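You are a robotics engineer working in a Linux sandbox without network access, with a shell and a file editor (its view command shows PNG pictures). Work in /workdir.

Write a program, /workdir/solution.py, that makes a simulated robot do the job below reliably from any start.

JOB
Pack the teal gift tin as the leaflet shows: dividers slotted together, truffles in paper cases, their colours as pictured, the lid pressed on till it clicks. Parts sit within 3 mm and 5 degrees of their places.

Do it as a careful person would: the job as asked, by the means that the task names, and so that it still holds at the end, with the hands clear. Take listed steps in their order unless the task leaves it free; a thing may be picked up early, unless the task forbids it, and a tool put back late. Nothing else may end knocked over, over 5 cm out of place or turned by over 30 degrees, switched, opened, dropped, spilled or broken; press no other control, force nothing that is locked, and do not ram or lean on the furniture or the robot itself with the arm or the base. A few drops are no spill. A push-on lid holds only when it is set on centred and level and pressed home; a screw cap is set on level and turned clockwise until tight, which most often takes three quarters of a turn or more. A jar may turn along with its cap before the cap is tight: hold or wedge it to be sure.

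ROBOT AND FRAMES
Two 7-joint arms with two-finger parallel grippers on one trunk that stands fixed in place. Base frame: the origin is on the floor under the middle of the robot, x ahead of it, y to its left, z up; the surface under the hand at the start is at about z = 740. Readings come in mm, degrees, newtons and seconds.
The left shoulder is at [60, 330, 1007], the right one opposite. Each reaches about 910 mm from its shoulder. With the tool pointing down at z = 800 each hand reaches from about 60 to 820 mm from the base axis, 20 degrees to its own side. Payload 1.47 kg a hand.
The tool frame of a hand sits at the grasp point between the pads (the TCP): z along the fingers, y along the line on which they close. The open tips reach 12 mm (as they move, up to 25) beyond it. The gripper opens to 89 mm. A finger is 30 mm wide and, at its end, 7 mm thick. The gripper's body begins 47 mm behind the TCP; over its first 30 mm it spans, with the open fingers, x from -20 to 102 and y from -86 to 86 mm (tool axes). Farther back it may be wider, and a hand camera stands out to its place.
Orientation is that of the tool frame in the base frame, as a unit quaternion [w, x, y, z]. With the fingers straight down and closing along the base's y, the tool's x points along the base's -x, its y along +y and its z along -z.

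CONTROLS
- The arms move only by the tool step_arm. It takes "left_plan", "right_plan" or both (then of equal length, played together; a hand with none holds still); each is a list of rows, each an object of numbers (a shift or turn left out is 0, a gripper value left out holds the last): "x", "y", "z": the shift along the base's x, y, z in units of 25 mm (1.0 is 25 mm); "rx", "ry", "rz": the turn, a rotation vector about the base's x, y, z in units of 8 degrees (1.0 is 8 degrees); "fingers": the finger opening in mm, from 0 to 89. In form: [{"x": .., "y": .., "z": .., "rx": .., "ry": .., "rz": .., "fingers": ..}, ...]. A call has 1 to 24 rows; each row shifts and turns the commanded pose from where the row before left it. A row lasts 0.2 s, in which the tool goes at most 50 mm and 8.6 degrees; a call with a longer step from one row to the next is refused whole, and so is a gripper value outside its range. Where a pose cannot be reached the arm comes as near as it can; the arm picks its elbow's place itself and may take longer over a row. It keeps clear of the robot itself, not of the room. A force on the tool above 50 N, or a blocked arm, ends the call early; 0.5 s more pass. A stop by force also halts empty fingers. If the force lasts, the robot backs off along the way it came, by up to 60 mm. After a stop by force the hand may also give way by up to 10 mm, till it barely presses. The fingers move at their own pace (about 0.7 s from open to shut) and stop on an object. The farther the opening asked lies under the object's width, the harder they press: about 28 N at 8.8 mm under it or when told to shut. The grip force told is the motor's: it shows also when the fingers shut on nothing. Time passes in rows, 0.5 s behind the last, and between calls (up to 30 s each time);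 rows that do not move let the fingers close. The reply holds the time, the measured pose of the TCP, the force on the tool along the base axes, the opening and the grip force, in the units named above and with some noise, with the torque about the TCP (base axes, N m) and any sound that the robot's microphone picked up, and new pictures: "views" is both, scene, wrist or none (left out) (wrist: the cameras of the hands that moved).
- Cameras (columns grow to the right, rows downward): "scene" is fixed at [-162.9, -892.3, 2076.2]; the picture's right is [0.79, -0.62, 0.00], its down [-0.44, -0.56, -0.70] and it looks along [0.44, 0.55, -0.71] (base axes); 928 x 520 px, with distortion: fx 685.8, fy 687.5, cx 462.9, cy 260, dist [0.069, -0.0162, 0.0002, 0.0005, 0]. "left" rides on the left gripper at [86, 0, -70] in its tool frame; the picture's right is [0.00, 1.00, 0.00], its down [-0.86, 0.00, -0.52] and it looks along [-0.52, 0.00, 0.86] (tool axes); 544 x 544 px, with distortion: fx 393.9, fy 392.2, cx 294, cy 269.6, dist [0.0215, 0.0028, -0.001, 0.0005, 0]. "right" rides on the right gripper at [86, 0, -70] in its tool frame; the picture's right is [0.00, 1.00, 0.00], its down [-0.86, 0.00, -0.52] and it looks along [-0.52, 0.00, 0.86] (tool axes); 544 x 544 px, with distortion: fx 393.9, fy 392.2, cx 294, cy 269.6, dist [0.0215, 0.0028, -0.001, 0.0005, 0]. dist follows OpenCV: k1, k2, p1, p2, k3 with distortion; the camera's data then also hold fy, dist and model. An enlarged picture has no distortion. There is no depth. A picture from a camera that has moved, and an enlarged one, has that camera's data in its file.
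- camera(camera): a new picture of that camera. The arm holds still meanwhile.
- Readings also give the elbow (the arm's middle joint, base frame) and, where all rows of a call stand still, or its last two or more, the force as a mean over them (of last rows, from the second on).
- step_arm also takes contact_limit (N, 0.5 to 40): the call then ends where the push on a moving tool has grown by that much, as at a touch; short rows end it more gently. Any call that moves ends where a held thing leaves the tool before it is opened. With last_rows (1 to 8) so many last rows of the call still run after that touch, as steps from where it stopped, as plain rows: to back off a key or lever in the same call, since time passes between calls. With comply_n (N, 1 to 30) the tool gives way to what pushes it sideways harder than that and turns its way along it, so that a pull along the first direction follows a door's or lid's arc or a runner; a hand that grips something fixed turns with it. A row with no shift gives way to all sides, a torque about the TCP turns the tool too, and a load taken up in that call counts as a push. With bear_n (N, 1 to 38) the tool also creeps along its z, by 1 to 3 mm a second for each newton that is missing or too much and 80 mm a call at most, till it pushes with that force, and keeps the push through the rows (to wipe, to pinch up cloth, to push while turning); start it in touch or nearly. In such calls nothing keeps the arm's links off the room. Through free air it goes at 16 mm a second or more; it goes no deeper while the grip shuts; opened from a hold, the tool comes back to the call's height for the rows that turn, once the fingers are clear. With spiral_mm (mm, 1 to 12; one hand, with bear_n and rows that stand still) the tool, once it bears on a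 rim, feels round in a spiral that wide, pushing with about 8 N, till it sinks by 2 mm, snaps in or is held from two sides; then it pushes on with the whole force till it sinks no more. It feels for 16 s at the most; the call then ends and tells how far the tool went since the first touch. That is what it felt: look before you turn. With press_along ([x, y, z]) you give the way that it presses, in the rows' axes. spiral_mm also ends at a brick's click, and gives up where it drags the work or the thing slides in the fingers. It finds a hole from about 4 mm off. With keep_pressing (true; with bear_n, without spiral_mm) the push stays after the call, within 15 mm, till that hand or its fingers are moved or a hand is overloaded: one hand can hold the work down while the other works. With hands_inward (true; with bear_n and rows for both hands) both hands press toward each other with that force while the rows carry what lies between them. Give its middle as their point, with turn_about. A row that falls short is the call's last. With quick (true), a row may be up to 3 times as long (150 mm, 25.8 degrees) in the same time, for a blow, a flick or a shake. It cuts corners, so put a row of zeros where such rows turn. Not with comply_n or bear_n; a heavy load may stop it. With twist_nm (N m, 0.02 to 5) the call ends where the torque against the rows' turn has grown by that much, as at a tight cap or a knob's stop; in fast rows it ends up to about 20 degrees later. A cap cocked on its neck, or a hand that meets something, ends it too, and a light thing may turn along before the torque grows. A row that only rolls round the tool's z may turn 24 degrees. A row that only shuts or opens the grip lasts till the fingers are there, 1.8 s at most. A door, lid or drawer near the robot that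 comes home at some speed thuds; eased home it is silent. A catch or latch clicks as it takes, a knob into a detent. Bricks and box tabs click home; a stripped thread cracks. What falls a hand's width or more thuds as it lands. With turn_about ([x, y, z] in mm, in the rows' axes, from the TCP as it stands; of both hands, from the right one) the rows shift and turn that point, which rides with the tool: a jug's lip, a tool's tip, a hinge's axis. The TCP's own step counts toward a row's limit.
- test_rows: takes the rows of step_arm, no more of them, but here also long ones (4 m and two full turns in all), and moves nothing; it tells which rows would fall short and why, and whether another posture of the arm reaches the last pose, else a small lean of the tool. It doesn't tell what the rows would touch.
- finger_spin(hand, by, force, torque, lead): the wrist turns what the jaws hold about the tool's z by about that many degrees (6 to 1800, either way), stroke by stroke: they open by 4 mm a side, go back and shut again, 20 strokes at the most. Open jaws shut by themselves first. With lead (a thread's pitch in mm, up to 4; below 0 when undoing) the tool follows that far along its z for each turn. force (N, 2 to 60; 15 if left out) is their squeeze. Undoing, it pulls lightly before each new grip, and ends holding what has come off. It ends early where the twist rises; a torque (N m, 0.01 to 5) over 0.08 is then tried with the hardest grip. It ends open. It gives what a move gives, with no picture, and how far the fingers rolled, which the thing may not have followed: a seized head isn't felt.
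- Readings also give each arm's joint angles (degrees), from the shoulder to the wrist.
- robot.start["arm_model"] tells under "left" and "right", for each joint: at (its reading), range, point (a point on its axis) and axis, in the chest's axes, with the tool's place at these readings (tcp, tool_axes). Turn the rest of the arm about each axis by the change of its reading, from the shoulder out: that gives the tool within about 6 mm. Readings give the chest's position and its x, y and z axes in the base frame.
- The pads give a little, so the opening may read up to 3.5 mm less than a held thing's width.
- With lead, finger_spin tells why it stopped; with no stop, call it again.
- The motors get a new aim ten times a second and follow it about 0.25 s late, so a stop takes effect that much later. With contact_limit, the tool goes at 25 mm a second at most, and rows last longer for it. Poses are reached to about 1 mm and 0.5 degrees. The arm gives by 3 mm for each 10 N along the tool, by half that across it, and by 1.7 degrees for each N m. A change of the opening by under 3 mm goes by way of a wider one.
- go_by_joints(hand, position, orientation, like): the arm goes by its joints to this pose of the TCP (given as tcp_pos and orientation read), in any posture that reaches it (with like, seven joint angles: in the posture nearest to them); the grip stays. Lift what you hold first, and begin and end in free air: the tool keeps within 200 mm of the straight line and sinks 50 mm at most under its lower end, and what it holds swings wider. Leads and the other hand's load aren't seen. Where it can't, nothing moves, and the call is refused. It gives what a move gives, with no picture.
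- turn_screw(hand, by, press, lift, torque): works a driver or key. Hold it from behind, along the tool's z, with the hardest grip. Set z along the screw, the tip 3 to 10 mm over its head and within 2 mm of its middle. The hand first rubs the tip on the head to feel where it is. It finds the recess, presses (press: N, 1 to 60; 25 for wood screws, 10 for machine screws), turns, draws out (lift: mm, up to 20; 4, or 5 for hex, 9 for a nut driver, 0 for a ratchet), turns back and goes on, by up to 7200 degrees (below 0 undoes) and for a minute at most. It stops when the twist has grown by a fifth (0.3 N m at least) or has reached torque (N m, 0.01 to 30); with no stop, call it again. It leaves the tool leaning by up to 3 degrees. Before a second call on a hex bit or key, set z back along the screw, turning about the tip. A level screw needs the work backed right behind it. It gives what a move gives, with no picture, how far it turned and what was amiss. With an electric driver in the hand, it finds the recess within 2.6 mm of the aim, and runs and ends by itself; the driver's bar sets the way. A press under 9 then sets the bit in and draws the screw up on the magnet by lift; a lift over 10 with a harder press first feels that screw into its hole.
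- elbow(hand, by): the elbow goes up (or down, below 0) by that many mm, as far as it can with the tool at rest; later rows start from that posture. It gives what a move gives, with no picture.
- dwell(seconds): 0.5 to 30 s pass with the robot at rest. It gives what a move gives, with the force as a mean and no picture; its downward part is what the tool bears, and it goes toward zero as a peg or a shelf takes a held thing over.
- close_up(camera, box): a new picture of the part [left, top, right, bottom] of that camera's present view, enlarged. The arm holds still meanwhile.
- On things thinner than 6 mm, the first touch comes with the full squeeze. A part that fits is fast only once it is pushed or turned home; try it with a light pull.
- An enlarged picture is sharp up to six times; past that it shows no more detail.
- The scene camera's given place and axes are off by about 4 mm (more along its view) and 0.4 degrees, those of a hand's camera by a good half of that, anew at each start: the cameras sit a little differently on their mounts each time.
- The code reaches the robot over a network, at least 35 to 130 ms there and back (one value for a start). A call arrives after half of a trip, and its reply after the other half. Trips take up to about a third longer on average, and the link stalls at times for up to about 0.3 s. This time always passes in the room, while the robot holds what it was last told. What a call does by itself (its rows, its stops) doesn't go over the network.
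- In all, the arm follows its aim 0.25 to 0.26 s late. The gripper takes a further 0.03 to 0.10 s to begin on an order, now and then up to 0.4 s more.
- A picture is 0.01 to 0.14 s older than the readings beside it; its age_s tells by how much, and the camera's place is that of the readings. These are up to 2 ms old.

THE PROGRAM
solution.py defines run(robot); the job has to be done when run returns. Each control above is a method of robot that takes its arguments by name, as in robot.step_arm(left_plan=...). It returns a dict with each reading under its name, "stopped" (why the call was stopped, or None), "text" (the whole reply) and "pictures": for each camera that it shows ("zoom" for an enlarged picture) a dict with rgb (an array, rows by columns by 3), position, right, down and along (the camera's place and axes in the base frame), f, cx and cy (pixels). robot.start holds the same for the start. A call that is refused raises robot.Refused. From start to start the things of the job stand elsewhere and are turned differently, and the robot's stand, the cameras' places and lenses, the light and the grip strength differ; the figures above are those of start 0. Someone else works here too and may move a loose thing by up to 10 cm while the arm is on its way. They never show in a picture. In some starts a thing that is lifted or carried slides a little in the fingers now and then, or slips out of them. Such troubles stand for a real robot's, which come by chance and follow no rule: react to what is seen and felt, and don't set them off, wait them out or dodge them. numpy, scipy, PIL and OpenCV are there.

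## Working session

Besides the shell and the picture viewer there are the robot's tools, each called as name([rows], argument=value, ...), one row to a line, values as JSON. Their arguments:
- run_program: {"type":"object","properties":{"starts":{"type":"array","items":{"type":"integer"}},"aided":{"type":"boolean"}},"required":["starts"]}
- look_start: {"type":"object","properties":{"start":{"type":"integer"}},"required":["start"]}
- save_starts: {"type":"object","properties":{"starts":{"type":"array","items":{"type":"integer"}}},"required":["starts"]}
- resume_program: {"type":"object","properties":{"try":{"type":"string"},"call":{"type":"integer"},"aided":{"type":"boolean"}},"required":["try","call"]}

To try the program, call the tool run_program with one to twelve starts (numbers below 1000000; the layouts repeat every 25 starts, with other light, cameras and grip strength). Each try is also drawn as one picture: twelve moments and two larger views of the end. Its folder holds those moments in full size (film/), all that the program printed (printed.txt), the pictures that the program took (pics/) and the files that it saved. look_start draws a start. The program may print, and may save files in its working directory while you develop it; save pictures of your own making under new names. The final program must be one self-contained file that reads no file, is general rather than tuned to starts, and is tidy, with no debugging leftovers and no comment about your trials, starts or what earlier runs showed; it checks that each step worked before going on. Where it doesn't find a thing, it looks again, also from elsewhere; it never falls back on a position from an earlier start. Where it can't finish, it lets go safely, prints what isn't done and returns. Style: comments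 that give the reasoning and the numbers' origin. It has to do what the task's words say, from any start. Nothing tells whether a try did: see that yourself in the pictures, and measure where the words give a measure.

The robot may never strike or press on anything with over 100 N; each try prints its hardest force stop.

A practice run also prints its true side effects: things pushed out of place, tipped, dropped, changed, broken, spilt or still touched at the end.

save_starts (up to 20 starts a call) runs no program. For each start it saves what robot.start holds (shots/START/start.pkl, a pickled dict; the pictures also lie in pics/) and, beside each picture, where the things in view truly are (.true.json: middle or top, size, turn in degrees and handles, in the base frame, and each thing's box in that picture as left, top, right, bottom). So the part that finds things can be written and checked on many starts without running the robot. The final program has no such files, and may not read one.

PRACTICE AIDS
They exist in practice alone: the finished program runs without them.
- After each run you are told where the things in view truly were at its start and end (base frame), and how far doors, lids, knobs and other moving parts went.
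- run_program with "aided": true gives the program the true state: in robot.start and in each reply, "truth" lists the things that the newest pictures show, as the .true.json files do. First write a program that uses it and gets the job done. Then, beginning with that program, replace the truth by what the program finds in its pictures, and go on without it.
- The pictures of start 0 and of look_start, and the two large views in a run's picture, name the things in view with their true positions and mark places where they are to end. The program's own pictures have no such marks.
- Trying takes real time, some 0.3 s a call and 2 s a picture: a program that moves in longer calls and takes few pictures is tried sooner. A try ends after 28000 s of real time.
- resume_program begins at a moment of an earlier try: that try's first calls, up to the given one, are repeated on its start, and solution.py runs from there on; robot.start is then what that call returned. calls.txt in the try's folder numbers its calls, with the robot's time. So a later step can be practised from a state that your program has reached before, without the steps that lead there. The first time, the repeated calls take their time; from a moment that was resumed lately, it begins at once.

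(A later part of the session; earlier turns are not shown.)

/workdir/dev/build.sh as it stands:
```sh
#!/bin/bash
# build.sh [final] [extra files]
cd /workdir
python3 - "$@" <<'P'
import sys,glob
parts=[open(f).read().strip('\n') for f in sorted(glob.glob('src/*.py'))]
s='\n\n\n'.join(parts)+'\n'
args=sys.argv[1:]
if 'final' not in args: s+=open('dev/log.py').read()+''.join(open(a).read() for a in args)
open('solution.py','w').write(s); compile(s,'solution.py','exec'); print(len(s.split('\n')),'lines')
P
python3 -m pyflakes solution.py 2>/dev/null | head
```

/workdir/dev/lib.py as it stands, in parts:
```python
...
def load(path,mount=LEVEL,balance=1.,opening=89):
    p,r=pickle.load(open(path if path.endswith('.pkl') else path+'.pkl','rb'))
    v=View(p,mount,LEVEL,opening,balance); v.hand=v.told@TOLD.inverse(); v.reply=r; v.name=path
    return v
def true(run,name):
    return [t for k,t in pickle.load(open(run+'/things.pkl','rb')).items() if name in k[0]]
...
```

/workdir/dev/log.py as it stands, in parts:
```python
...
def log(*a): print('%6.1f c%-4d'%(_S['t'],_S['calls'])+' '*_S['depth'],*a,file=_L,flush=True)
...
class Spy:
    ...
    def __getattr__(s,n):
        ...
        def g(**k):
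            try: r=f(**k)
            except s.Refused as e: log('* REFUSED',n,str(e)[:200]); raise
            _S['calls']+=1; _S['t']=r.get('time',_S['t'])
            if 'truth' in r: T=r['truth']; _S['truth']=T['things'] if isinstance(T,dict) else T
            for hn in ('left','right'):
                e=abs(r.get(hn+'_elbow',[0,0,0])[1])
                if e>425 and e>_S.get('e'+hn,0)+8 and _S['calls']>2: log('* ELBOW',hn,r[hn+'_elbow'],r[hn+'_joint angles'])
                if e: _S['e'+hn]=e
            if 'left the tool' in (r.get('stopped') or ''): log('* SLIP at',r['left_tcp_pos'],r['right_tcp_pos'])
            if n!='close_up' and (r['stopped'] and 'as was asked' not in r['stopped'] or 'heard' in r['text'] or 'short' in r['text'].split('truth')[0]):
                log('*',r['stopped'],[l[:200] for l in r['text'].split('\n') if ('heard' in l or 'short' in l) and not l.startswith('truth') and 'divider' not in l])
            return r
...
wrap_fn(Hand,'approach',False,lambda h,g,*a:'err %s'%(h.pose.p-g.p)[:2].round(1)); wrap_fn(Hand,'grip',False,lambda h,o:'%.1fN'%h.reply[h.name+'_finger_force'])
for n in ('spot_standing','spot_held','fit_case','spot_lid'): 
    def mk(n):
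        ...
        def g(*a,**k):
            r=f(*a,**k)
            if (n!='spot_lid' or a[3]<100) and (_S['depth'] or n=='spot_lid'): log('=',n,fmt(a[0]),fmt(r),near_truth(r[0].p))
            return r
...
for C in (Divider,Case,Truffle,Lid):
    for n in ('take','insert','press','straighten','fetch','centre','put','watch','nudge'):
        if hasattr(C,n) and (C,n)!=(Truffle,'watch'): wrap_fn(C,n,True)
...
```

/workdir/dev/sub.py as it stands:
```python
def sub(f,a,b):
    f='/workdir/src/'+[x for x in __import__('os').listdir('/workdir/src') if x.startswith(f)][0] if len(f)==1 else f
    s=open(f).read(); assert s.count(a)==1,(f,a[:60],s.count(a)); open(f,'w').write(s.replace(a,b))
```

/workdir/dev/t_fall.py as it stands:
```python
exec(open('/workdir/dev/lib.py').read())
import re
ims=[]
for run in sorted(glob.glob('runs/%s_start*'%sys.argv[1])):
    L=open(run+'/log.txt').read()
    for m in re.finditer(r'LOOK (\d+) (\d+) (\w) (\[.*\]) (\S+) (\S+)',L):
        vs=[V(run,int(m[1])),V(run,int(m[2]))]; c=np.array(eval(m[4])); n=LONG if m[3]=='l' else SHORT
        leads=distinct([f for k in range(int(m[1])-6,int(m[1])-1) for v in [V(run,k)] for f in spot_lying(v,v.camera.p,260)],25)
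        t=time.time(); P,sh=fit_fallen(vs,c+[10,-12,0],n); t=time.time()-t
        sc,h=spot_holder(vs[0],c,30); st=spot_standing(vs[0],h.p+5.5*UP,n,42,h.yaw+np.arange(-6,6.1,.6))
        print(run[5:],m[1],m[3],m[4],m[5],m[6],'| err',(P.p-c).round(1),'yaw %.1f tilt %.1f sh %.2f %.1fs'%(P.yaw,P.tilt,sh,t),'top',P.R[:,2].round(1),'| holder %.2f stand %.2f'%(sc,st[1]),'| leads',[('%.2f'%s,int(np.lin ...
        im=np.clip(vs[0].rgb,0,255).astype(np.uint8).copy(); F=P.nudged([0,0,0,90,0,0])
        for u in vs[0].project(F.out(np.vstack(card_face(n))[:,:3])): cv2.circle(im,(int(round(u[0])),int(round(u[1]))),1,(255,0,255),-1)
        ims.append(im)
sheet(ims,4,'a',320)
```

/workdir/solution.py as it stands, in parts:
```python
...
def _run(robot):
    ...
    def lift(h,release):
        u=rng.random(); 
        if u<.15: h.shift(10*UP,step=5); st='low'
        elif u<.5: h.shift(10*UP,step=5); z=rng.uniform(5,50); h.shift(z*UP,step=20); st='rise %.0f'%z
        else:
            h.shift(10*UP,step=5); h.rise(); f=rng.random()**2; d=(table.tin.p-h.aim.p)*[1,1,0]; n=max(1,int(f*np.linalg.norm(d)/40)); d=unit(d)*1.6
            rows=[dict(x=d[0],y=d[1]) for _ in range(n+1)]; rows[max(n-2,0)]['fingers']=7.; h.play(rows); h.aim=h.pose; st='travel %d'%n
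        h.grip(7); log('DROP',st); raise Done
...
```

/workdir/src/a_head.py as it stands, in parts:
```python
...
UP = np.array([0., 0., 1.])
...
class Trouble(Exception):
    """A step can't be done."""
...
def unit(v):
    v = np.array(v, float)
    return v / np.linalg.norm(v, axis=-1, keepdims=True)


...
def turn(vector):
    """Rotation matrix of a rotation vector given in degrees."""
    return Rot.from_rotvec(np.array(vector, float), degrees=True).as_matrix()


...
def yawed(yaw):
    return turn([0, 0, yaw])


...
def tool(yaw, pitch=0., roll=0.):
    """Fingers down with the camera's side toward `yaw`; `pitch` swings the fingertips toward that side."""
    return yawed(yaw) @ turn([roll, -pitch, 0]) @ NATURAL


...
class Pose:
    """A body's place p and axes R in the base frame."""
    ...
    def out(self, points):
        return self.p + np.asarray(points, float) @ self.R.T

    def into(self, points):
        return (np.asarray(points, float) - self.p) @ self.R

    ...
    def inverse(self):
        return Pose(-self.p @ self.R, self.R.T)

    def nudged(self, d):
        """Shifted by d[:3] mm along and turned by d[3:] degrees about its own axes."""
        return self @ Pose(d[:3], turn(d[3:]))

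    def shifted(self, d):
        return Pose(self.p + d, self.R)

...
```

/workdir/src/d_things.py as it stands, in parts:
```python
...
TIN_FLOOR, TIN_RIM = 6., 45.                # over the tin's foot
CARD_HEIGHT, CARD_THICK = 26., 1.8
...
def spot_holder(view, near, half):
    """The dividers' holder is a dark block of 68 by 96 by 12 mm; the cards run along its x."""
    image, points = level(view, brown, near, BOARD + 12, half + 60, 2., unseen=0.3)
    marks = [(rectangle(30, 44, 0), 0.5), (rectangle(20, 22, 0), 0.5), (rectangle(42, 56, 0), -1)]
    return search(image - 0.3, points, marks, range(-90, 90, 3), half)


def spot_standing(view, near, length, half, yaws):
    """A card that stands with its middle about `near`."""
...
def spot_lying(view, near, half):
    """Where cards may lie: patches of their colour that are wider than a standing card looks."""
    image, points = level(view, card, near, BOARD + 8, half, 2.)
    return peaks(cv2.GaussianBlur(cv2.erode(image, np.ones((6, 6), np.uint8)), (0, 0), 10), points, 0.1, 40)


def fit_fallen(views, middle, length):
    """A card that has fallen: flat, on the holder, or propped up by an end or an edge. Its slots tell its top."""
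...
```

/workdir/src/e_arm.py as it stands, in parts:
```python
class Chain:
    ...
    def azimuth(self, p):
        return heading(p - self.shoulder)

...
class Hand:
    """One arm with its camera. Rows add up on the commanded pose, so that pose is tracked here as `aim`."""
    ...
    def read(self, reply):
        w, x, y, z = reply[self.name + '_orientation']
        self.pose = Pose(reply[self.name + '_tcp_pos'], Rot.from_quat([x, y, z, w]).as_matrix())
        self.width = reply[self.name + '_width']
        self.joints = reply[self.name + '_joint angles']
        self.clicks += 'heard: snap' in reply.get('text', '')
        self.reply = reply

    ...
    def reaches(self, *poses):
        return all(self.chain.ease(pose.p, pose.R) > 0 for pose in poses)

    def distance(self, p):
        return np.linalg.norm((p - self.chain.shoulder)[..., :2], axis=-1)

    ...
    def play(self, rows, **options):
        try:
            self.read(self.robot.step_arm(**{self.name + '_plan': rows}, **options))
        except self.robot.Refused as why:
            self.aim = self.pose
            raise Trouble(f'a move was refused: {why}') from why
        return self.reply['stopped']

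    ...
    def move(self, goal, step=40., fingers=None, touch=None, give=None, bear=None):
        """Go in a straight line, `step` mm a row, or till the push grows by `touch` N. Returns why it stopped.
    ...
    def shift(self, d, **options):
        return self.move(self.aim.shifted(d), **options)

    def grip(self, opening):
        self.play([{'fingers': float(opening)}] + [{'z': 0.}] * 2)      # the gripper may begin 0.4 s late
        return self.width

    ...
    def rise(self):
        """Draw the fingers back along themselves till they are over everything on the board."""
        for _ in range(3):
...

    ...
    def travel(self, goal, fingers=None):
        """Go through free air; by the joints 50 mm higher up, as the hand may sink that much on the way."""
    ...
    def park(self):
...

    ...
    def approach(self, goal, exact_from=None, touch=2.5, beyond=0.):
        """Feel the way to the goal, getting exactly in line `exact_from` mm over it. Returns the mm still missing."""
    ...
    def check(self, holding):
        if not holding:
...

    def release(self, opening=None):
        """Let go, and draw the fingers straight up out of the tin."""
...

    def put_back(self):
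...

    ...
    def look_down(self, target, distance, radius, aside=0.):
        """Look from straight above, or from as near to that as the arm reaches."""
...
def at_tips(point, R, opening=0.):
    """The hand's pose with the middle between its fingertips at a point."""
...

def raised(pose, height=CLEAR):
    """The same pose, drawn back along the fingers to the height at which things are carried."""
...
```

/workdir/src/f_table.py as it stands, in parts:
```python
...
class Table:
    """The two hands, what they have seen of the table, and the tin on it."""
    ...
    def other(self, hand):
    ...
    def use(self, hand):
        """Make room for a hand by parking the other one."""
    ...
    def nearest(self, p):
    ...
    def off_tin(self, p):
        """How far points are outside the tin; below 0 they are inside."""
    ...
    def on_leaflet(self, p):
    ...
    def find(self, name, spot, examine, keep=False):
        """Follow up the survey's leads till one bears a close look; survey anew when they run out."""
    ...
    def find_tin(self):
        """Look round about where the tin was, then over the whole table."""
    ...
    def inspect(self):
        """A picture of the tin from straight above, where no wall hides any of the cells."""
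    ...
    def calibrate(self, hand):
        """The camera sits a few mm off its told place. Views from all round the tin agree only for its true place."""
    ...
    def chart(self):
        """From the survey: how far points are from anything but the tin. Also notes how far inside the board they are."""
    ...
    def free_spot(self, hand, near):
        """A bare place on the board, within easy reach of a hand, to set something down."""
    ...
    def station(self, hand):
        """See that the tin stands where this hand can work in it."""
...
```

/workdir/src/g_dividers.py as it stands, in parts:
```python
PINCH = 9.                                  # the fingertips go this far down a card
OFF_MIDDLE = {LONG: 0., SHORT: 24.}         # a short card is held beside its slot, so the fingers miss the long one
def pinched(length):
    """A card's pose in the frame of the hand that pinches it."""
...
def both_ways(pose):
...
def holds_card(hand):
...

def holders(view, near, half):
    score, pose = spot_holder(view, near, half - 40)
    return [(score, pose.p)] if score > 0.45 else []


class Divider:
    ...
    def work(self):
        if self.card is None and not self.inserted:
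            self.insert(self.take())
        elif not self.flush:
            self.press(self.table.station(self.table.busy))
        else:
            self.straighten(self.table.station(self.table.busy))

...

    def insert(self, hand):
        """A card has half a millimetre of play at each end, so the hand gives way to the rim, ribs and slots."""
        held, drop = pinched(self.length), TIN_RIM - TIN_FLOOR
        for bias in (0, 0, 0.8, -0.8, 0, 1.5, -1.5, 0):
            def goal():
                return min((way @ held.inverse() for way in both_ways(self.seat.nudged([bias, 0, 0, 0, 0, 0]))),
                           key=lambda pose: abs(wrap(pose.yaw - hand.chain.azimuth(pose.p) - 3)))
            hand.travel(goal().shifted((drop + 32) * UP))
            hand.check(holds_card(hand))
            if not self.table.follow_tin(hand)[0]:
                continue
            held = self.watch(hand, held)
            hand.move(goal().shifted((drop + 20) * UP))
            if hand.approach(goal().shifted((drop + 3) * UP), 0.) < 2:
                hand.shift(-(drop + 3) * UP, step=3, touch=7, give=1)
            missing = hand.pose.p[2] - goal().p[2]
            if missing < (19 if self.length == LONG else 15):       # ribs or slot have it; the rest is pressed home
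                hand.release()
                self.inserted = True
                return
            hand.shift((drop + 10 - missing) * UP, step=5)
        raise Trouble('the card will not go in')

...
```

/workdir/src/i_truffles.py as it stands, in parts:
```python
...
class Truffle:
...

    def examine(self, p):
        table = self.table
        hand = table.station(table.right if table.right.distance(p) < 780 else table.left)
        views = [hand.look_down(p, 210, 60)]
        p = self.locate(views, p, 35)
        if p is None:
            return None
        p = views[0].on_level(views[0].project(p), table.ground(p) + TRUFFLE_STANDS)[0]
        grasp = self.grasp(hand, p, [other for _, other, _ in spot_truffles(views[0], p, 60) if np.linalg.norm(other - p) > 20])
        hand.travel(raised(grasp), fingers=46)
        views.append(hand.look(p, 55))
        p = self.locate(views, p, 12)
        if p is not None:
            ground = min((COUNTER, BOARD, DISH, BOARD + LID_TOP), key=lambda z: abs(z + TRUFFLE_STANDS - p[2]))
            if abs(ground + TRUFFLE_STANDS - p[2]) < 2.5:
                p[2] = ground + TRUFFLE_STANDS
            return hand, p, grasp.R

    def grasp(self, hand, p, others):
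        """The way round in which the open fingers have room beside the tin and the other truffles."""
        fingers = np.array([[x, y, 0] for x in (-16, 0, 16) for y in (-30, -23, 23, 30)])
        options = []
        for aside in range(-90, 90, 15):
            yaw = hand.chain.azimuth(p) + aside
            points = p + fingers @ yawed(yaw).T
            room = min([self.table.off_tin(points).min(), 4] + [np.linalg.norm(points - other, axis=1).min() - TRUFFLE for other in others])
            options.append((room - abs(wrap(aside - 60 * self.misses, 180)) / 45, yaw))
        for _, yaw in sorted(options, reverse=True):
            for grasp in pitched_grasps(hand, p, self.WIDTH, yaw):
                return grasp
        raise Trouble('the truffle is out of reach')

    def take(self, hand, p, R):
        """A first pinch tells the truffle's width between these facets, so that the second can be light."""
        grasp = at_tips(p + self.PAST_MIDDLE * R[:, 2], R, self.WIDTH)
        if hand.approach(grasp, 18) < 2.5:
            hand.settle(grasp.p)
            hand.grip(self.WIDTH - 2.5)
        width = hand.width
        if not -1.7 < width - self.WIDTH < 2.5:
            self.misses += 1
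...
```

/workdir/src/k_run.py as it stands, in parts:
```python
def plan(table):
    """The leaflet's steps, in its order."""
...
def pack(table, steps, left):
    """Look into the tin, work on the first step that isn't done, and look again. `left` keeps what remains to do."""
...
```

```bash
cd /workdir; cat dev/lib.py; cat > dev/t_x.py <<'E'
exec(open('/workdir/dev/lib.py').read())
import json
st=pickle.load(open('shots/0/start.pkl','rb'))
class R: start=st
L=Hand(R,'left'); Rr=Hand(R,'right'); print('span',L.span,Rr.span, L.chain.limits.T)
for s in range(25):
    T={}
    for f in glob.glob('shots/%d/pics/*.true.json'%s):
        j=json.load(open(f)); j=j['things'] if isinstance(j,dict) else j
        for t in j: T[t['name']]=t
    c=[t for n,t in T.items() if 'long' in n]
    if not c: print(s,list(T)); continue
    p=np.array(c[0]['centre']); 
    def minlean(p):
        return next((k for k in range(0,40,2) if L.reaches(at_tips(p,tool(L.chain.azimuth(p),k),26))),None)
    print(s,c[0]['centre'],c[0]['yaw'],'dist %.0f az %.0f'%(L.distance(p),L.chain.azimuth(p)),'lean',minlean(np.r_[p[:2],763]))
E
python3 dev/t_x.py; python3 dev/t_fall.py 030 | cut -c1-110
```

```text
import glob,pickle,sys,time,os
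for f in sorted(glob.glob('/workdir/src/*.py')): exec(compile(open(f).read(),f,'exec'))
np.set_printoptions(suppress=True,precision=2,linewidth=170)
TOLD=Pose([85.6,0,-69.6],np.array([[0,1,0],unit([-0.855,0,-0.518]),unit([-0.518,0,0.855])]).T)
def load(path,mount=LEVEL,balance=1.,opening=89):
    p,r=pickle.load(open(path if path.endswith('.pkl') else path+'.pkl','rb'))
    v=View(p,mount,LEVEL,opening,balance); v.hand=v.told@TOLD.inverse(); v.reply=r; v.name=path
    return v
def true(run,name):
    return [t for k,t in pickle.load(open(run+'/things.pkl','rb')).items() if name in k[0]]
def draw(view,pose,outline,im=None,col=(255,0,255)):
    im=np.clip(view.rgb,0,255).astype(np.uint8).copy() if im is None else im
    for s,_,_ in outline(pose.into(view.camera.p)):
        for u in view.project(pose.out(s[:,:3])): cv2.circle(im,(int(round(u[0])),int(round(u[1]))),0,col,-1)
    return im
def sheet(ims,nc,name,size=None):
    ims=[cv2.resize(i,(size,size),interpolation=cv2.INTER_AREA) if size else i for i in ims]
    ims=[np.dstack([i]*3) if i.ndim==2 else i for i in ims]
    ims=[np.clip(i,0,255).astype(np.uint8) for i in ims]
    while len(ims)%nc: ims.append(ims[0]*0)
    cv2.imwrite('/workdir/v/%s.png'%name,np.vstack([np.hstack(ims[i:i+nc]) for i in range(0,len(ims),nc)])[:,:,::-1])
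def dataset(run):
    """balance and mount per hand"""
    f=run+'/cal.pkl'
    if os.path.exists(f): return {h:(Pose(*m),b) for h,(m,b) in pickle.load(open(f,'rb')).items()}
    out={}
    for h,names in (('left',['s0','s1']),('right',['s2'])):
        B=white_balance([pickle.load(open(run+'/%s.pkl'%n,'rb'))[0] for n in names])
        if h=='left': p0,_=spot_tin(load(run+'/s1',balance=B),[580,80],200)
        vs=[load(g,balance=B) for g in sorted(glob.glob(run+'/tin_%s?.pkl'%h))]
        t=bool(true(run,'gift')[0]['tilt'])
        p,sh=fit(vs,lambda e:tin_outline(e,True),p0,[9,9,2 if t else .2,3*t,3*t,5],[7,4,2,1.2,1.2],[3,3,3,.4,.4,.4])
        out[h]=(vs[0].told.inverse()@vs[0].camera,B)
    pickle.dump({h:((m.p,m.R),b) for h,(m,b) in out.items()},open(f,'wb')); return out
def near_true(run,name,p):
    return min(true(run,name),key=lambda t:np.linalg.norm(np.array(t['centre'])-p))
def V(run,n):
    run=run if os.path.isdir(run) else sorted(glob.glob('/workdir/runs/*'+run))[-1]
    d=pickle.load(open(run+'/v%03d.pkl'%n,'rb')); T=Pose(*d['told'])
    v=View(dict(rgb=cv2.imdecode(d['jpg'],1)[:,:,::-1],f=d['f'],cx=d['centre'][0],cy=d['centre'][1],position=T.p,right=T.R[:,0],down=T.R[:,1],along=T.R[:,2]),Pose(*d['mount']),Pose(*d['hand']),d['opening'],d['balance'])
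    v.truth=d['truth']; v.n=n; v.tin=d['tin'] and Pose(*d['tin']); v.name=d['name']; return v
span 712 712 [[-175. -116. -175.   -3. -175.  -95. -175.]
 [ 175.  118.  175.  181.  175.  178.  175.]]
0 [795.0, 175.0, 771.0] -90.0 dist 751 az -12 lean 6
1 [836.0, 161.0, 771.0] -89.0 dist 794 az -12 lean 16
2 [795.0, 325.0, 771.0] -90.0 dist 735 az -0 lean 4
3 [745.0, 275.0, 771.0] -90.0 dist 687 az -5 lean 0
4 [745.0, 225.0, 771.0] -90.0 dist 693 az -9 lean 0
5 [795.0, 325.0, 771.0] -90.0 dist 735 az -0 lean 4
6 [795.0, 175.0, 771.0] -90.0 dist 751 az -12 lean 6
7 [745.0, 375.0, 771.0] -90.0 dist 686 az 4 lean 0
8 [795.0, 225.0, 771.0] -90.0 dist 742 az -8 lean 6
9 [745.0, 225.0, 771.0] -90.0 dist 693 az -9 lean 0
10 [745.0, 225.0, 771.0] -90.0 dist 693 az -9 lean 0
11 [795.0, 275.0, 771.0] -90.0 dist 737 az -4 lean 4
12 [745.0, 275.0, 771.0] -90.0 dist 687 az -5 lean 0
13 [745.0, 225.0, 771.0] -90.0 dist 693 az -9 lean 0
14 [795.0, 175.0, 771.0] -90.0 dist 751 az -12 lean 6
15 [795.0, 325.0, 771.0] -90.0 dist 735 az -0 lean 4
16 [795.0, 325.0, 771.0] -90.0 dist 735 az -0 lean 4
17 [745.0, 225.0, 771.0] -90.0 dist 693 az -9 lean 0
18 [741.0, 383.0, 771.0] -90.0 dist 683 az 4 lean 0
19 [745.0, 325.0, 771.0] -90.0 dist 685 az -0 lean 0
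20 [745.0, 275.0, 771.0] -90.0 dist 687 az -5 lean 0
21 [795.0, 275.0, 771.0] -90.0 dist 737 az -4 lean 4
22 [795.0, 325.0, 771.0] -90.0 dist 735 az -0 lean 4
23 [745.0, 225.0, 771.0] -90.0 dist 693 az -9 lean 0
24 [745.0, 325.0, 771.0] -90.0 dist 685 az -0 lean 0
030_start18 21 l [728.0, 382.0, 767.0] -90.0 90 | err [-0.   0.5 -0.8] yaw 90.1 tilt 90.1 sh 0.98 1.3s top [-1
030_start18 30 s [716.0, 383.0, 769.0] -90.0 90 | err [ 18.7 -23.1   1.4] yaw -91.4 tilt 148.4 sh 0.66 1.1s to
030_start20 28 s [703.0, 275.0, 776.0] -90.0 31 | err [-0.3  0.5 -0.2] yaw 90.0 tilt 35.8 sh 0.88 1.2s top [-0
030_start20 37 s [665.0, 268.0, 779.0] -90.0 0 | err [37.3  7.6 -4. ] yaw 90.1 tilt 38.6 sh 0.91 1.2s top [-0.
030_start23 28 s [722.0, 227.0, 767.0] -90.0 90 | err [-0.1 -0.4 -0.5] yaw -89.7 tilt 92.3 sh 0.98 1.1s top [ 
030_start24 34 s [703.0, 321.0, 779.0] -91.0 0 | err [-11.  -19.3   5.6] yaw -91.1 tilt 89.3 sh 0.57 1.1s top 
030_start3 47 s [569.0, 110.0, 779.0] -106.0 91 | err [ 0.3 -1.1  0.2] yaw 74.5 tilt 91.4 sh 0.99 1.1s top [-1
030_start4 28 s [721.0, 225.0, 767.0] -89.0 90 | err [ 0.3 -1.  -2. ] yaw -88.8 tilt 90.0 sh 0.98 1.1s top [1.
030_start4 37 s [562.0, 80.0, 755.0] -81.0 90 | err [-0.  -0.8 -2.7] yaw 98.8 tilt 91.0 sh 0.98 1.1s top [-1. 
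030_start9 21 l [728.0, 224.0, 767.0] -90.0 90 | err [-0.4  0.  -0.1] yaw 90.1 tilt 89.8 sh 0.98 1.3s top [-1.
030_start9 37 s [687.0, 219.0, 767.0] -90.0 90 | err [-1.6  5.6 20.9] yaw 89.5 tilt 81.9 sh 0.79 1.1s top [-1.
```

```bash
cd /workdir; python3 dev/t_fall.py 030 | cut -c1-22,108-230; cat > /tmp/e.py <<'E'
exec(open('dev/sub.py').read())
sub('g','''def holders(view, near, half):
    score, pose = spot_holder(view, near, half - 40)
    return [(score, pose.p)] if score > 0.45 else []
''','''def cards(view, near, half):
    """Where to look for a card: in the holder first, then wherever one may have fallen."""
    score, holder = spot_holder(view, near, half - 40)
    return [(1 + score, holder.p)] * int(score > 0.45) + spot_lying(view, near, half)
''')
sub('g','''            self.insert(self.take())
''','''            hand, card = self.table.find('divider', cards, self.examine, keep=True)
            self.insert(*(self.take if card.tilt < 55 else self.hand_over)(hand, card))
''')
sub('g','''    def examine(self, p):
        hand = self.table.station(self.table.nearest(p)[0])
        view = hand.look_down(p, 250, 120)
        score, holder = spot_holder(view, p, 30)
        if score > 0.5:
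            card, share = spot_standing(view, holder.p + 5.5 * UP, self.length, 42, holder.yaw + np.arange(-6, 6.1, 0.6))
            if share > 0.82:                # a short card makes two thirds of a long one
                return hand, card

    def take(self):
        """Pinch the card in its holder. To reach a far one the hand leans about the card's length."""
        hand, card = self.table.find('divider', holders, self.examine, keep=True)
        side = np.sign(card.into(hand.chain.shoulder)[1])
        top = Pose([0, 0, CARD_HEIGHT / 2 - PINCH], np.eye(3))
        grasps = [way @ pinched(self.length).inverse() for lean in range(0, 28, 2) for way in both_ways(
            card @ top @ Pose([0, 0, 0], turn([-side * lean, 0, 0])) @ top.inverse())]
        grasp = next((grasp for grasp in grasps if hand.reaches(grasp, raised(grasp), grasp.shifted(15 * UP))), None)
        if grasp is None:
            raise Trouble('the holder is out of reach')
        hand.travel(raised(grasp), fingers=14)
        if hand.approach(grasp, PINCH + 4) < 3:
            hand.grip(0)
        if not holds_card(hand):
            hand.release(14)
            raise Trouble('the fingers missed the card')
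        hand.lift(10)
        return hand
''','''    def examine(self, p):
        """One picture settles a card in its holder; for a fallen one a second is taken from the side."""
        if self.table.on_leaflet(p):
            return None
        hand = self.table.station(self.table.nearest(p)[0])
        view = hand.look_down(p, 250, 120)
        score, holder = spot_holder(view, p, 30)
        if score > 0.35:
            card, share = spot_standing(view, holder.p + 5.5 * UP, self.length, 42, holder.yaw + np.arange(-6, 6.1, 0.6))
            if share > 0.82:                # a short card makes two thirds of a long one
                return hand, card
        for _, middle in spot_lying(view, p, 70):
            if self.table.off_tin(middle) > 0:
                card, share = fit_fallen([view, hand.look_down(middle, 250, 120, aside=60)], middle, self.length)
                if share > 0.85:
                    return hand, card

    def take(self, hand, card):
        """Pinch a standing card by its top edge. To reach a far one the hand leans about the card's length."""
        top = Pose([0, 0, CARD_HEIGHT / 2 - PINCH], np.eye(3))
        edge, opening = Pose((card @ top).p, yawed(card.yaw)), 14 + card.tilt / 3
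        side = np.sign(edge.into(hand.chain.shoulder)[1])
        grasp = hand.first_reachable(way @ pinched(self.length).inverse() for lean in range(0, 28, 2) for way in both_ways(
            edge.nudged([0, 0, 0, -side * lean, 0, 0]) @ top.inverse()))
        hand.travel(raised(grasp), fingers=opening)
        if hand.approach(grasp, PINCH + 4) < 3:
            hand.grip(0)
        if not holds_card(hand):
            hand.release(opening)
            raise Trouble('the fingers missed the card')
        hand.lift(10)
        return hand, pinched(self.length)

    def scoop(self, hand, card):
        """Take a flat card across its width, at the end with more room and with the camera pointing off that end."""
        def room(way):
            end = way.out([self.length / 2, 0, 0])
            return min(self.table.off_tin(end), 40) + min(self.table.inside(end)[0], 10) - hand.distance(end) / 50
        card = max(both_ways(card), key=room) if hand.distance(card.p) < hand.span - 60 else min(
            both_ways(card), key=lambda way: hand.distance(way.out([self.length / 2, 0, 0])))
        end = card.nudged([self.length / 2 - 2, 0, 0, -90 * np.sign(card.R[2, 1]), 0, 0])
        side = np.sign(end.into(hand.chain.shoulder)[1])
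        grasp = hand.first_reachable(end @ at_tips(-4 * UP, tool(0, roll=-side * lean), CARD_HEIGHT) for lean in range(0, 16, 2))
        hand.travel(raised(grasp), fingers=CARD_HEIGHT + 8)
        missing = hand.approach(grasp, 10, touch=1.5)
        if missing < 8:
            hand.shift(0.6 * UP)
            hand.grip(CARD_HEIGHT - 6)
        if abs(hand.width - CARD_HEIGHT + 1.5) > 2.5:
            hand.release(CARD_HEIGHT + 8)
            raise Trouble('the fingers missed the fallen card')
        held = hand.pose.inverse() @ card
        hand.lift(CARD_HEIGHT + 8)
        return held

    def hand_over(self, giver, card):
        """The other hand pinches the faces of a scooped card. The hands lean 45 degrees each way, back to back."""
        table = self.table
        taker = table.station(table.other(giver))
        spot = table.free_spot(taker, table.tin.p)
        held = self.scoop(table.use(giver), card)
        card = min(both_ways(Pose([480, 0, 900], turn([-45 * np.sign(taker.chain.shoulder[1]), 0, 0]))),
                   key=lambda way: (way @ held.inverse()).R[2, 2])
        giver.travel(card @ held.inverse())
        giver.check(giver.width > CARD_HEIGHT - 4)
        grasp = card @ at_tips(np.array([-OFF_MIDDLE[self.length], 0, CARD_HEIGHT / 2 - PINCH]), tool(180))
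        back = grasp.nudged([0, 0, -100, 0, 0, 0])
        taker.travel(back, fingers=30)
        taker.move(grasp, step=10, touch=3)
        taker.grip(0)
        if not holds_card(taker):
            taker.move(back, step=10, fingers=30)
            taker.park()
            raise Trouble('the hand-over failed')
        giver.load, taker.load = None, (at_tips(spot + (CARD_HEIGHT - PINCH + 1) * UP, tool(0)), 10)
        giver.grip(CARD_HEIGHT + 14)
        giver.move(giver.aim.nudged([0, 0, -100, 0, 0, 0]), step=20)
        return table.use(taker), grasp.inverse() @ card
''')
sub('g','''    def insert(self, hand):
        """A card has half a millimetre of play at each end, so the hand gives way to the rim, ribs and slots."""
        held, drop = pinched(self.length), TIN_RIM - TIN_FLOOR
''','''    def insert(self, hand, held):
        """A card has half a millimetre of play at each end, so the hand gives way to the rim, ribs and slots."""
        drop = TIN_RIM - TIN_FLOOR
''')
sub('e','''    def distance(self, p):
''','''    def first_reachable(self, grasps):
        for grasp in grasps:
            if self.reaches(grasp, raised(grasp), grasp.shifted(15 * UP)):
                return grasp
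        raise Trouble('it is out of reach')

    def distance(self, p):
''')
sub('dev/log.py',"for n in ('take','insert',","for n in ('take','insert','scoop','hand_over',")
sub('dev/log.py',"'fit_case','spot_lid'): ","'fit_case','spot_lid','fit_fallen'): ")
sub('dev/log.py',"(_S['depth'] or n=='spot_lid')","(_S['depth'] or n in ('spot_lid','fit_fallen') or n=='spot_standing' and a[3]>10)")
E
python3 /tmp/e.py
cat > dev/x_drop.py <<'E'

def _run(robot):
    table=Table(robot); steps=plan(table)
    rng=np.random.default_rng(int(abs(robot.start['left_tcp_pos'][0])*10)+1)
    table.find_tin(); table.chart(); table.station(table.left); table.calibrate(table.right); table.calibrate(table.left)
    lift0=Hand.lift; dropped=set()
    def lift(h,release):
        import inspect
        step=inspect.currentframe().f_back.f_locals.get('self')
        if step.name in dropped or release!=10: return lift0(h,release)
        dropped.add(step.name); u=rng.random()
        h.shift(10*UP,step=5); h.rise()
        if u<.4: h.shift([-14,0,0]); st='aside'
        else:
            f=rng.random()*.55; d=(table.tin.p-h.aim.p)*[1,1,0]; n=max(1,int(f*np.linalg.norm(d)/40)); d=unit(d)*1.6
            rows=[dict(x=d[0],y=d[1]) for _ in range(n+1)]; rows[max(n-2,0)]['fingers']=7.; h.play(rows); h.aim=h.pose; st='travel %d'%n
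        h.grip(7); log('DROP',st); h.check(False)
    Hand.lift=lift
    class No:
        name='end'
        def covers(s,v): return False
        def done(s,v): return True
    steps=steps[:3]+[No()]
    try: pack(table,steps,[]); print('ok')
    except Trouble as t: print('stopped',t)
    for hand in table.hands: hand.put_back(); hand.park()
E
dev/build.sh dev/x_drop.py
```

```text
030_start18 21 l [728.[-1. -0. -0.] | holder 0.60 stand 0.70 | leads [('0.97', 313), ('0.30', 70), ('0.27', 4), ('0.25', 42)]
030_start18 30 s [716. top [ 0.5 -0.2 -0.9] | holder 0.56 stand 0.98 | leads [('0.96', 301), ('0.49', 13), ('0.47', 21), ('0.37', 343), ('0.21', 
030_start20 28 s [703.[-0.6  0.   0.8] | holder 0.72 stand 0.98 | leads [('0.95', 276), ('0.29', 259), ('0.17', 449), ('0.16', 422), ('0.15', 275
030_start20 37 s [665.-0.6 -0.   0.8] | holder 0.63 stand 0.99 | leads [('0.96', 243), ('0.88', 259), ('0.50', 211), ('0.26', 487), ('0.22', 448)
030_start23 28 s [722. [ 1.  0. -0.] | holder 0.60 stand 0.98 | leads [('0.96', 274), ('0.31', 2), ('0.24', 181), ('0.23', 265), ('0.22', 253)]
030_start24 34 s [703.op [ 1. -0.  0.] | holder 0.80 stand 0.99 | leads [('0.96', 346), ('0.41', 479), ('0.41', 830), ('0.39', 744), ('0.37', 549
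030_start3 47 s [569.0[-1.   0.3 -0. ] | holder 0.34 stand 0.32 | leads [('0.95', 126), ('0.93', 102), ('0.48', 90), ('0.16', 170), ('0.15', 28)]
030_start4 28 s [721.0[1. 0. 0.] | holder 0.60 stand 0.98 | leads [('0.96', 305), ('0.37', 262), ('0.27', 16), ('0.25', 232), ('0.25', 13)]
030_start4 37 s [562.01.  -0.2 -0. ] | holder 0.06 stand 0.31 | leads [('0.96', 90), ('0.29', 170), ('0.28', 322), ('0.26', 370), ('0.25', 128)]
030_start9 21 l [728.0-1. -0.  0.] | holder 0.57 stand 0.69 | leads [('0.97', 276), ('0.39', 12), ('0.34', 67), ('0.23', 198), ('0.21', 173)]
030_start9 37 s [687.0-1.   0.   0.1] | holder 0.47 stand 0.19 | leads [('0.97', 249), ('0.68', 255), ('0.40', 12), ('0.33', 163), ('0.33', 252)]
1940 lines
```

```bash
cd /workdir; cat > /tmp/e.py <<'E'
exec(open('dev/sub.py').read())
s=open('src/g_dividers.py').read()
a=s[s.index('        def room(way):'):s.index('        hand.travel(raised(grasp), fingers=CARD_HEIGHT + 8)')]
sub('g',a,'''        ends = [way.nudged([self.length / 2 - 2, 0, 0, -90 * np.sign(way.R[2, 1]), 0, 0]) for way in both_ways(card)]
        ends.sort(key=lambda end: -min(self.table.off_tin(end.p), 40) - min(self.table.inside(end.p)[0], 10))
        grasp = hand.first_reachable(
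            end @ at_tips(-4 * UP, tool(0, roll=-np.sign(end.into(hand.chain.shoulder)[1]) * lean), CARD_HEIGHT)
            for lean in range(0, 16, 3) for end in ends)
''')
sub('g','''        held = hand.pose.inverse() @ card
        hand.lift(CARD_HEIGHT + 8)''','''        held = max(both_ways(hand.pose.inverse() @ card), key=lambda way: way.R[0, 0])
        hand.lift(CARD_HEIGHT + 8)''')
E
python3 /tmp/e.py; dev/build.sh dev/x_drop.py
```

```text
1937 lines
```

run_program(starts=[4,9,8], aided=true)

```text
start 4: the program ran to its end; ended at 661 s after 325 calls; force stops 0; side effects: none; picture: runs/031_start4/film.png
truly, at the start (base frame, mm): gift tin middle [503.0, 9.0, 776.0], turned -65.0 degrees; long divider middle [745.0, 225.0, 771.0], turned -90.0 degrees; short divider middle [673.0, 225.0, 771.0], turned -90.0 degrees; short divider middle [709.0, 225.0, 771.0], turned -90.0 degrees; paper case middle [568.0, 152.0, 763.0], turned 164.0 degrees; dark truffle middle [664.0, -167.0, 774.0], turned -90.0 degrees; paper case middle [601.0, 254.0, 763.0], turned -159.0 degrees; coconut truffle middle [604.0, -167.0, 774.0], turned -40.0 degrees; paper case middle [529.0, 326.0, 763.0], turned -27.0 degrees; pistachio truffle middle [664.0, -283.0, 774.0], turned 10.0 degrees; paper case middle [684.0, 358.0, 763.0], turned 89.0 degrees; pistachio truffle middle [604.0, -225.0, 774.0], turned 60.0 degrees; paper case middle [616.0, 387.0, 763.0], turned 125.0 degrees; coconut truffle middle [604.0, -283.0, 774.0], turned 110.0 degrees; paper case middle [455.0, 239.0, 763.0], turned -39.0 degrees; dark truffle middle [664.0, -225.0, 774.0], turned 160.0 degrees
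truly, at the end (base frame, mm): gift tin middle [502.0, 9.0, 776.0], turned -65.0 degrees; long divider middle [503.0, 8.0, 773.0], turned -65.0 degrees; short divider middle [645.0, 214.0, 755.0], turned -89.0 degrees; short divider middle [513.0, -15.0, 773.0], turned 24.0 degrees; paper case middle [568.0, 152.0, 763.0], turned 164.0 degrees; dark truffle middle [664.0, -167.0, 774.0], turned -90.0 degrees; paper case middle [587.0, 252.0, 763.0], turned -162.0 degrees; coconut truffle middle [604.0, -167.0, 774.0], turned -40.0 degrees; paper case middle [529.0, 326.0, 763.0], turned -27.0 degrees; pistachio truffle middle [664.0, -283.0, 774.0], turned 10.0 degrees; paper case middle [684.0, 358.0, 763.0], turned 89.0 degrees; pistachio truffle middle [604.0, -225.0, 774.0], turned 60.0 degrees; paper case middle [616.0, 387.0, 763.0], turned 125.0 degrees; coconut truffle middle [604.0, -283.0, 774.0], turned 110.0 degrees; paper case middle [455.0, 239.0, 763.0], turned -39.0 degrees; dark truffle middle [664.0, -225.0, 774.0], turned 160.0 degrees
the long divider: it slipped out of the fingers; trying again
the first short divider: it slipped out of the fingers; trying again
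the second short divider: it slipped out of the fingers; trying again
the second short divider: the fingers missed the fallen card; trying again
the second short divider: the fingers missed the fallen card; trying again
the second short divider: the fingers missed the fallen card; trying again
the second short divider: the fingers missed the fallen card; trying again
the second short divider: the fingers missed the fallen card; trying again
the second short divider: the fingers missed the fallen card; trying again
the second short divider: the fingers missed the fallen card; trying again
stopped the second short divider did not work out
t=661 calls=325 pics=60

start 9: the program ran to its end; ended at 318 s after 176 calls; force stops 0; side effects: none; picture: runs/031_start9/film.png
truly, at the start (base frame, mm): gift tin middle [539.0, 10.0, 776.0], turned -90.0 degrees; long divider middle [745.0, 225.0, 771.0], turned -90.0 degrees; short divider middle [673.0, 225.0, 771.0], turned -90.0 degrees; short divider middle [709.0, 225.0, 771.0], turned -90.0 degrees; paper case middle [552.0, 133.0, 763.0], turned -169.0 degrees; dark truffle middle [664.0, -167.0, 774.0], turned -90.0 degrees; paper case middle [440.0, 94.0, 763.0], turned -71.0 degrees; coconut truffle middle [604.0, -167.0, 774.0], turned -40.0 degrees; paper case middle [533.0, 252.0, 763.0], turned -62.0 degrees; pistachio truffle middle [664.0, -283.0, 774.0], turned 10.0 degrees; paper case middle [454.0, 319.0, 763.0], turned -116.0 degrees; pistachio truffle middle [604.0, -225.0, 774.0], turned 60.0 degrees; paper case middle [453.0, 190.0, 763.0], turned -32.0 degrees; coconut truffle middle [604.0, -283.0, 774.0], turned 110.0 degrees; paper case middle [637.0, 360.0, 763.0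], turned -4.0 degrees; dark truffle middle [664.0, -225.0, 774.0], turned 160.0 degrees
truly, at the end (base frame, mm): gift tin middle [539.0, 10.0, 776.0], turned -90.0 degrees; long divider middle [714.0, 178.0, 777.0], turned -86.0 degrees; short divider middle [673.0, 223.0, 771.0], turned -86.0 degrees; short divider middle [709.0, 225.0, 771.0], turned -86.0 degrees; paper case middle [552.0, 133.0, 763.0], turned -169.0 degrees; paper case middle [440.0, 94.0, 763.0], turned -71.0 degrees; paper case middle [533.0, 252.0, 763.0], turned -62.0 degrees; pistachio truffle middle [664.0, -283.0, 774.0], turned 10.0 degrees; paper case middle [454.0, 319.0, 763.0], turned -116.0 degrees; paper case middle [453.0, 190.0, 763.0], turned -32.0 degrees; paper case middle [637.0, 360.0, 763.0], turned -4.0 degrees; dark truffle middle [664.0, -225.0, 774.0], turned 160.0 degrees; clear lid middle [699.0, 10.0, 771.0], turned -90.0 degrees; shallow dish middle [634.0, -225.0, 764.0], turned -90.0 degrees
the long divider: it slipped out of the fingers; trying again
the long divider: the fingers missed the card; trying again
the long divider: the fingers missed the card; trying again
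the long divider: the fingers missed the card; trying again
the long divider: the fingers missed the card; trying again
the long divider: the fingers missed the card; trying again
the long divider: the fingers missed the card; trying again
the long divider: the fingers missed the card; trying again
stopped the long divider did not work out
t=318 calls=176 pics=37

start 8: the program ran to its end; ended at 817 s after 417 calls; force stops 0; side effects: none; picture: runs/031_start8/film.png
truly, at the start (base frame, mm): gift tin middle [589.0, 10.0, 776.0], turned -90.0 degrees; long divider middle [795.0, 225.0, 771.0], turned -90.0 degrees; short divider middle [723.0, 225.0, 771.0], turned -90.0 degrees; short divider middle [759.0, 225.0, 771.0], turned -90.0 degrees; paper case middle [527.0, 261.0, 763.0], turned -64.0 degrees; dark truffle middle [714.0, -167.0, 774.0], turned -90.0 degrees; paper case middle [862.0, 308.0, 756.0], turned 42.0 degrees; coconut truffle middle [654.0, -167.0, 774.0], turned -40.0 degrees; paper case middle [493.0, 136.0, 763.0], turned 92.0 degrees; pistachio truffle middle [714.0, -283.0, 774.0], turned 10.0 degrees; paper case middle [602.0, 376.0, 763.0], turned 77.0 degrees; pistachio truffle middle [654.0, -225.0, 774.0], turned 60.0 degrees; paper case middle [606.0, 241.0, 763.0], turned 103.0 degrees; coconut truffle middle [654.0, -283.0, 774.0], turned 110.0 degrees; paper case middle [497.0, 342.0, 763.0], turned -84.0 degrees; dark truffle middle [714.0, -225.0, 774.0], turned 160.0 degrees
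truly, at the end (base frame, mm): gift tin middle [589.0, 9.0, 776.0], turned -90.0 degrees; long divider middle [588.0, 9.0, 773.0], turned 90.0 degrees; short divider middle [646.0, 310.0, 755.0], turned -92.0 degrees; short divider middle [588.0, -17.0, 773.0], turned 0.0 degrees; paper case middle [527.0, 261.0, 763.0], turned -64.0 degrees; dark truffle middle [714.0, -167.0, 774.0], turned -90.0 degrees; paper case middle [862.0, 308.0, 756.0], turned 42.0 degrees; coconut truffle middle [654.0, -167.0, 774.0], turned -40.0 degrees; paper case middle [493.0, 136.0, 763.0], turned 92.0 degrees; pistachio truffle middle [714.0, -283.0, 774.0], turned 10.0 degrees; paper case middle [596.0, 380.0, 763.0], turned 77.0 degrees; pistachio truffle middle [654.0, -225.0, 774.0], turned 60.0 degrees; paper case middle [606.0, 241.0, 763.0], turned 103.0 degrees; coconut truffle middle [654.0, -283.0, 774.0], turned 110.0 degrees; paper case middle [497.0, 342.0, 763.0], turned -84.0 degrees; dark truffle middle [714.0, -225.0, 774.0], turned 160.0 degrees
the long divider: it slipped out of the fingers; trying again
the first short divider: it slipped out of the fingers; trying again
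the second short divider: it slipped out of the fingers; trying again
the second short divider: the fingers missed the fallen card; trying again
the second short divider: the fingers missed the fallen card; trying again
the second short divider: the fingers missed the fallen card; trying again
the second short divider: the fingers missed the fallen card; trying again
the second short divider: the fingers missed the fallen card; trying again
the second short divider: the fingers missed the fallen card; trying again
the second short divider: the fingers missed the fallen card; trying again
stopped the second short divider did not work out
t=817 calls=417 pics=83
```

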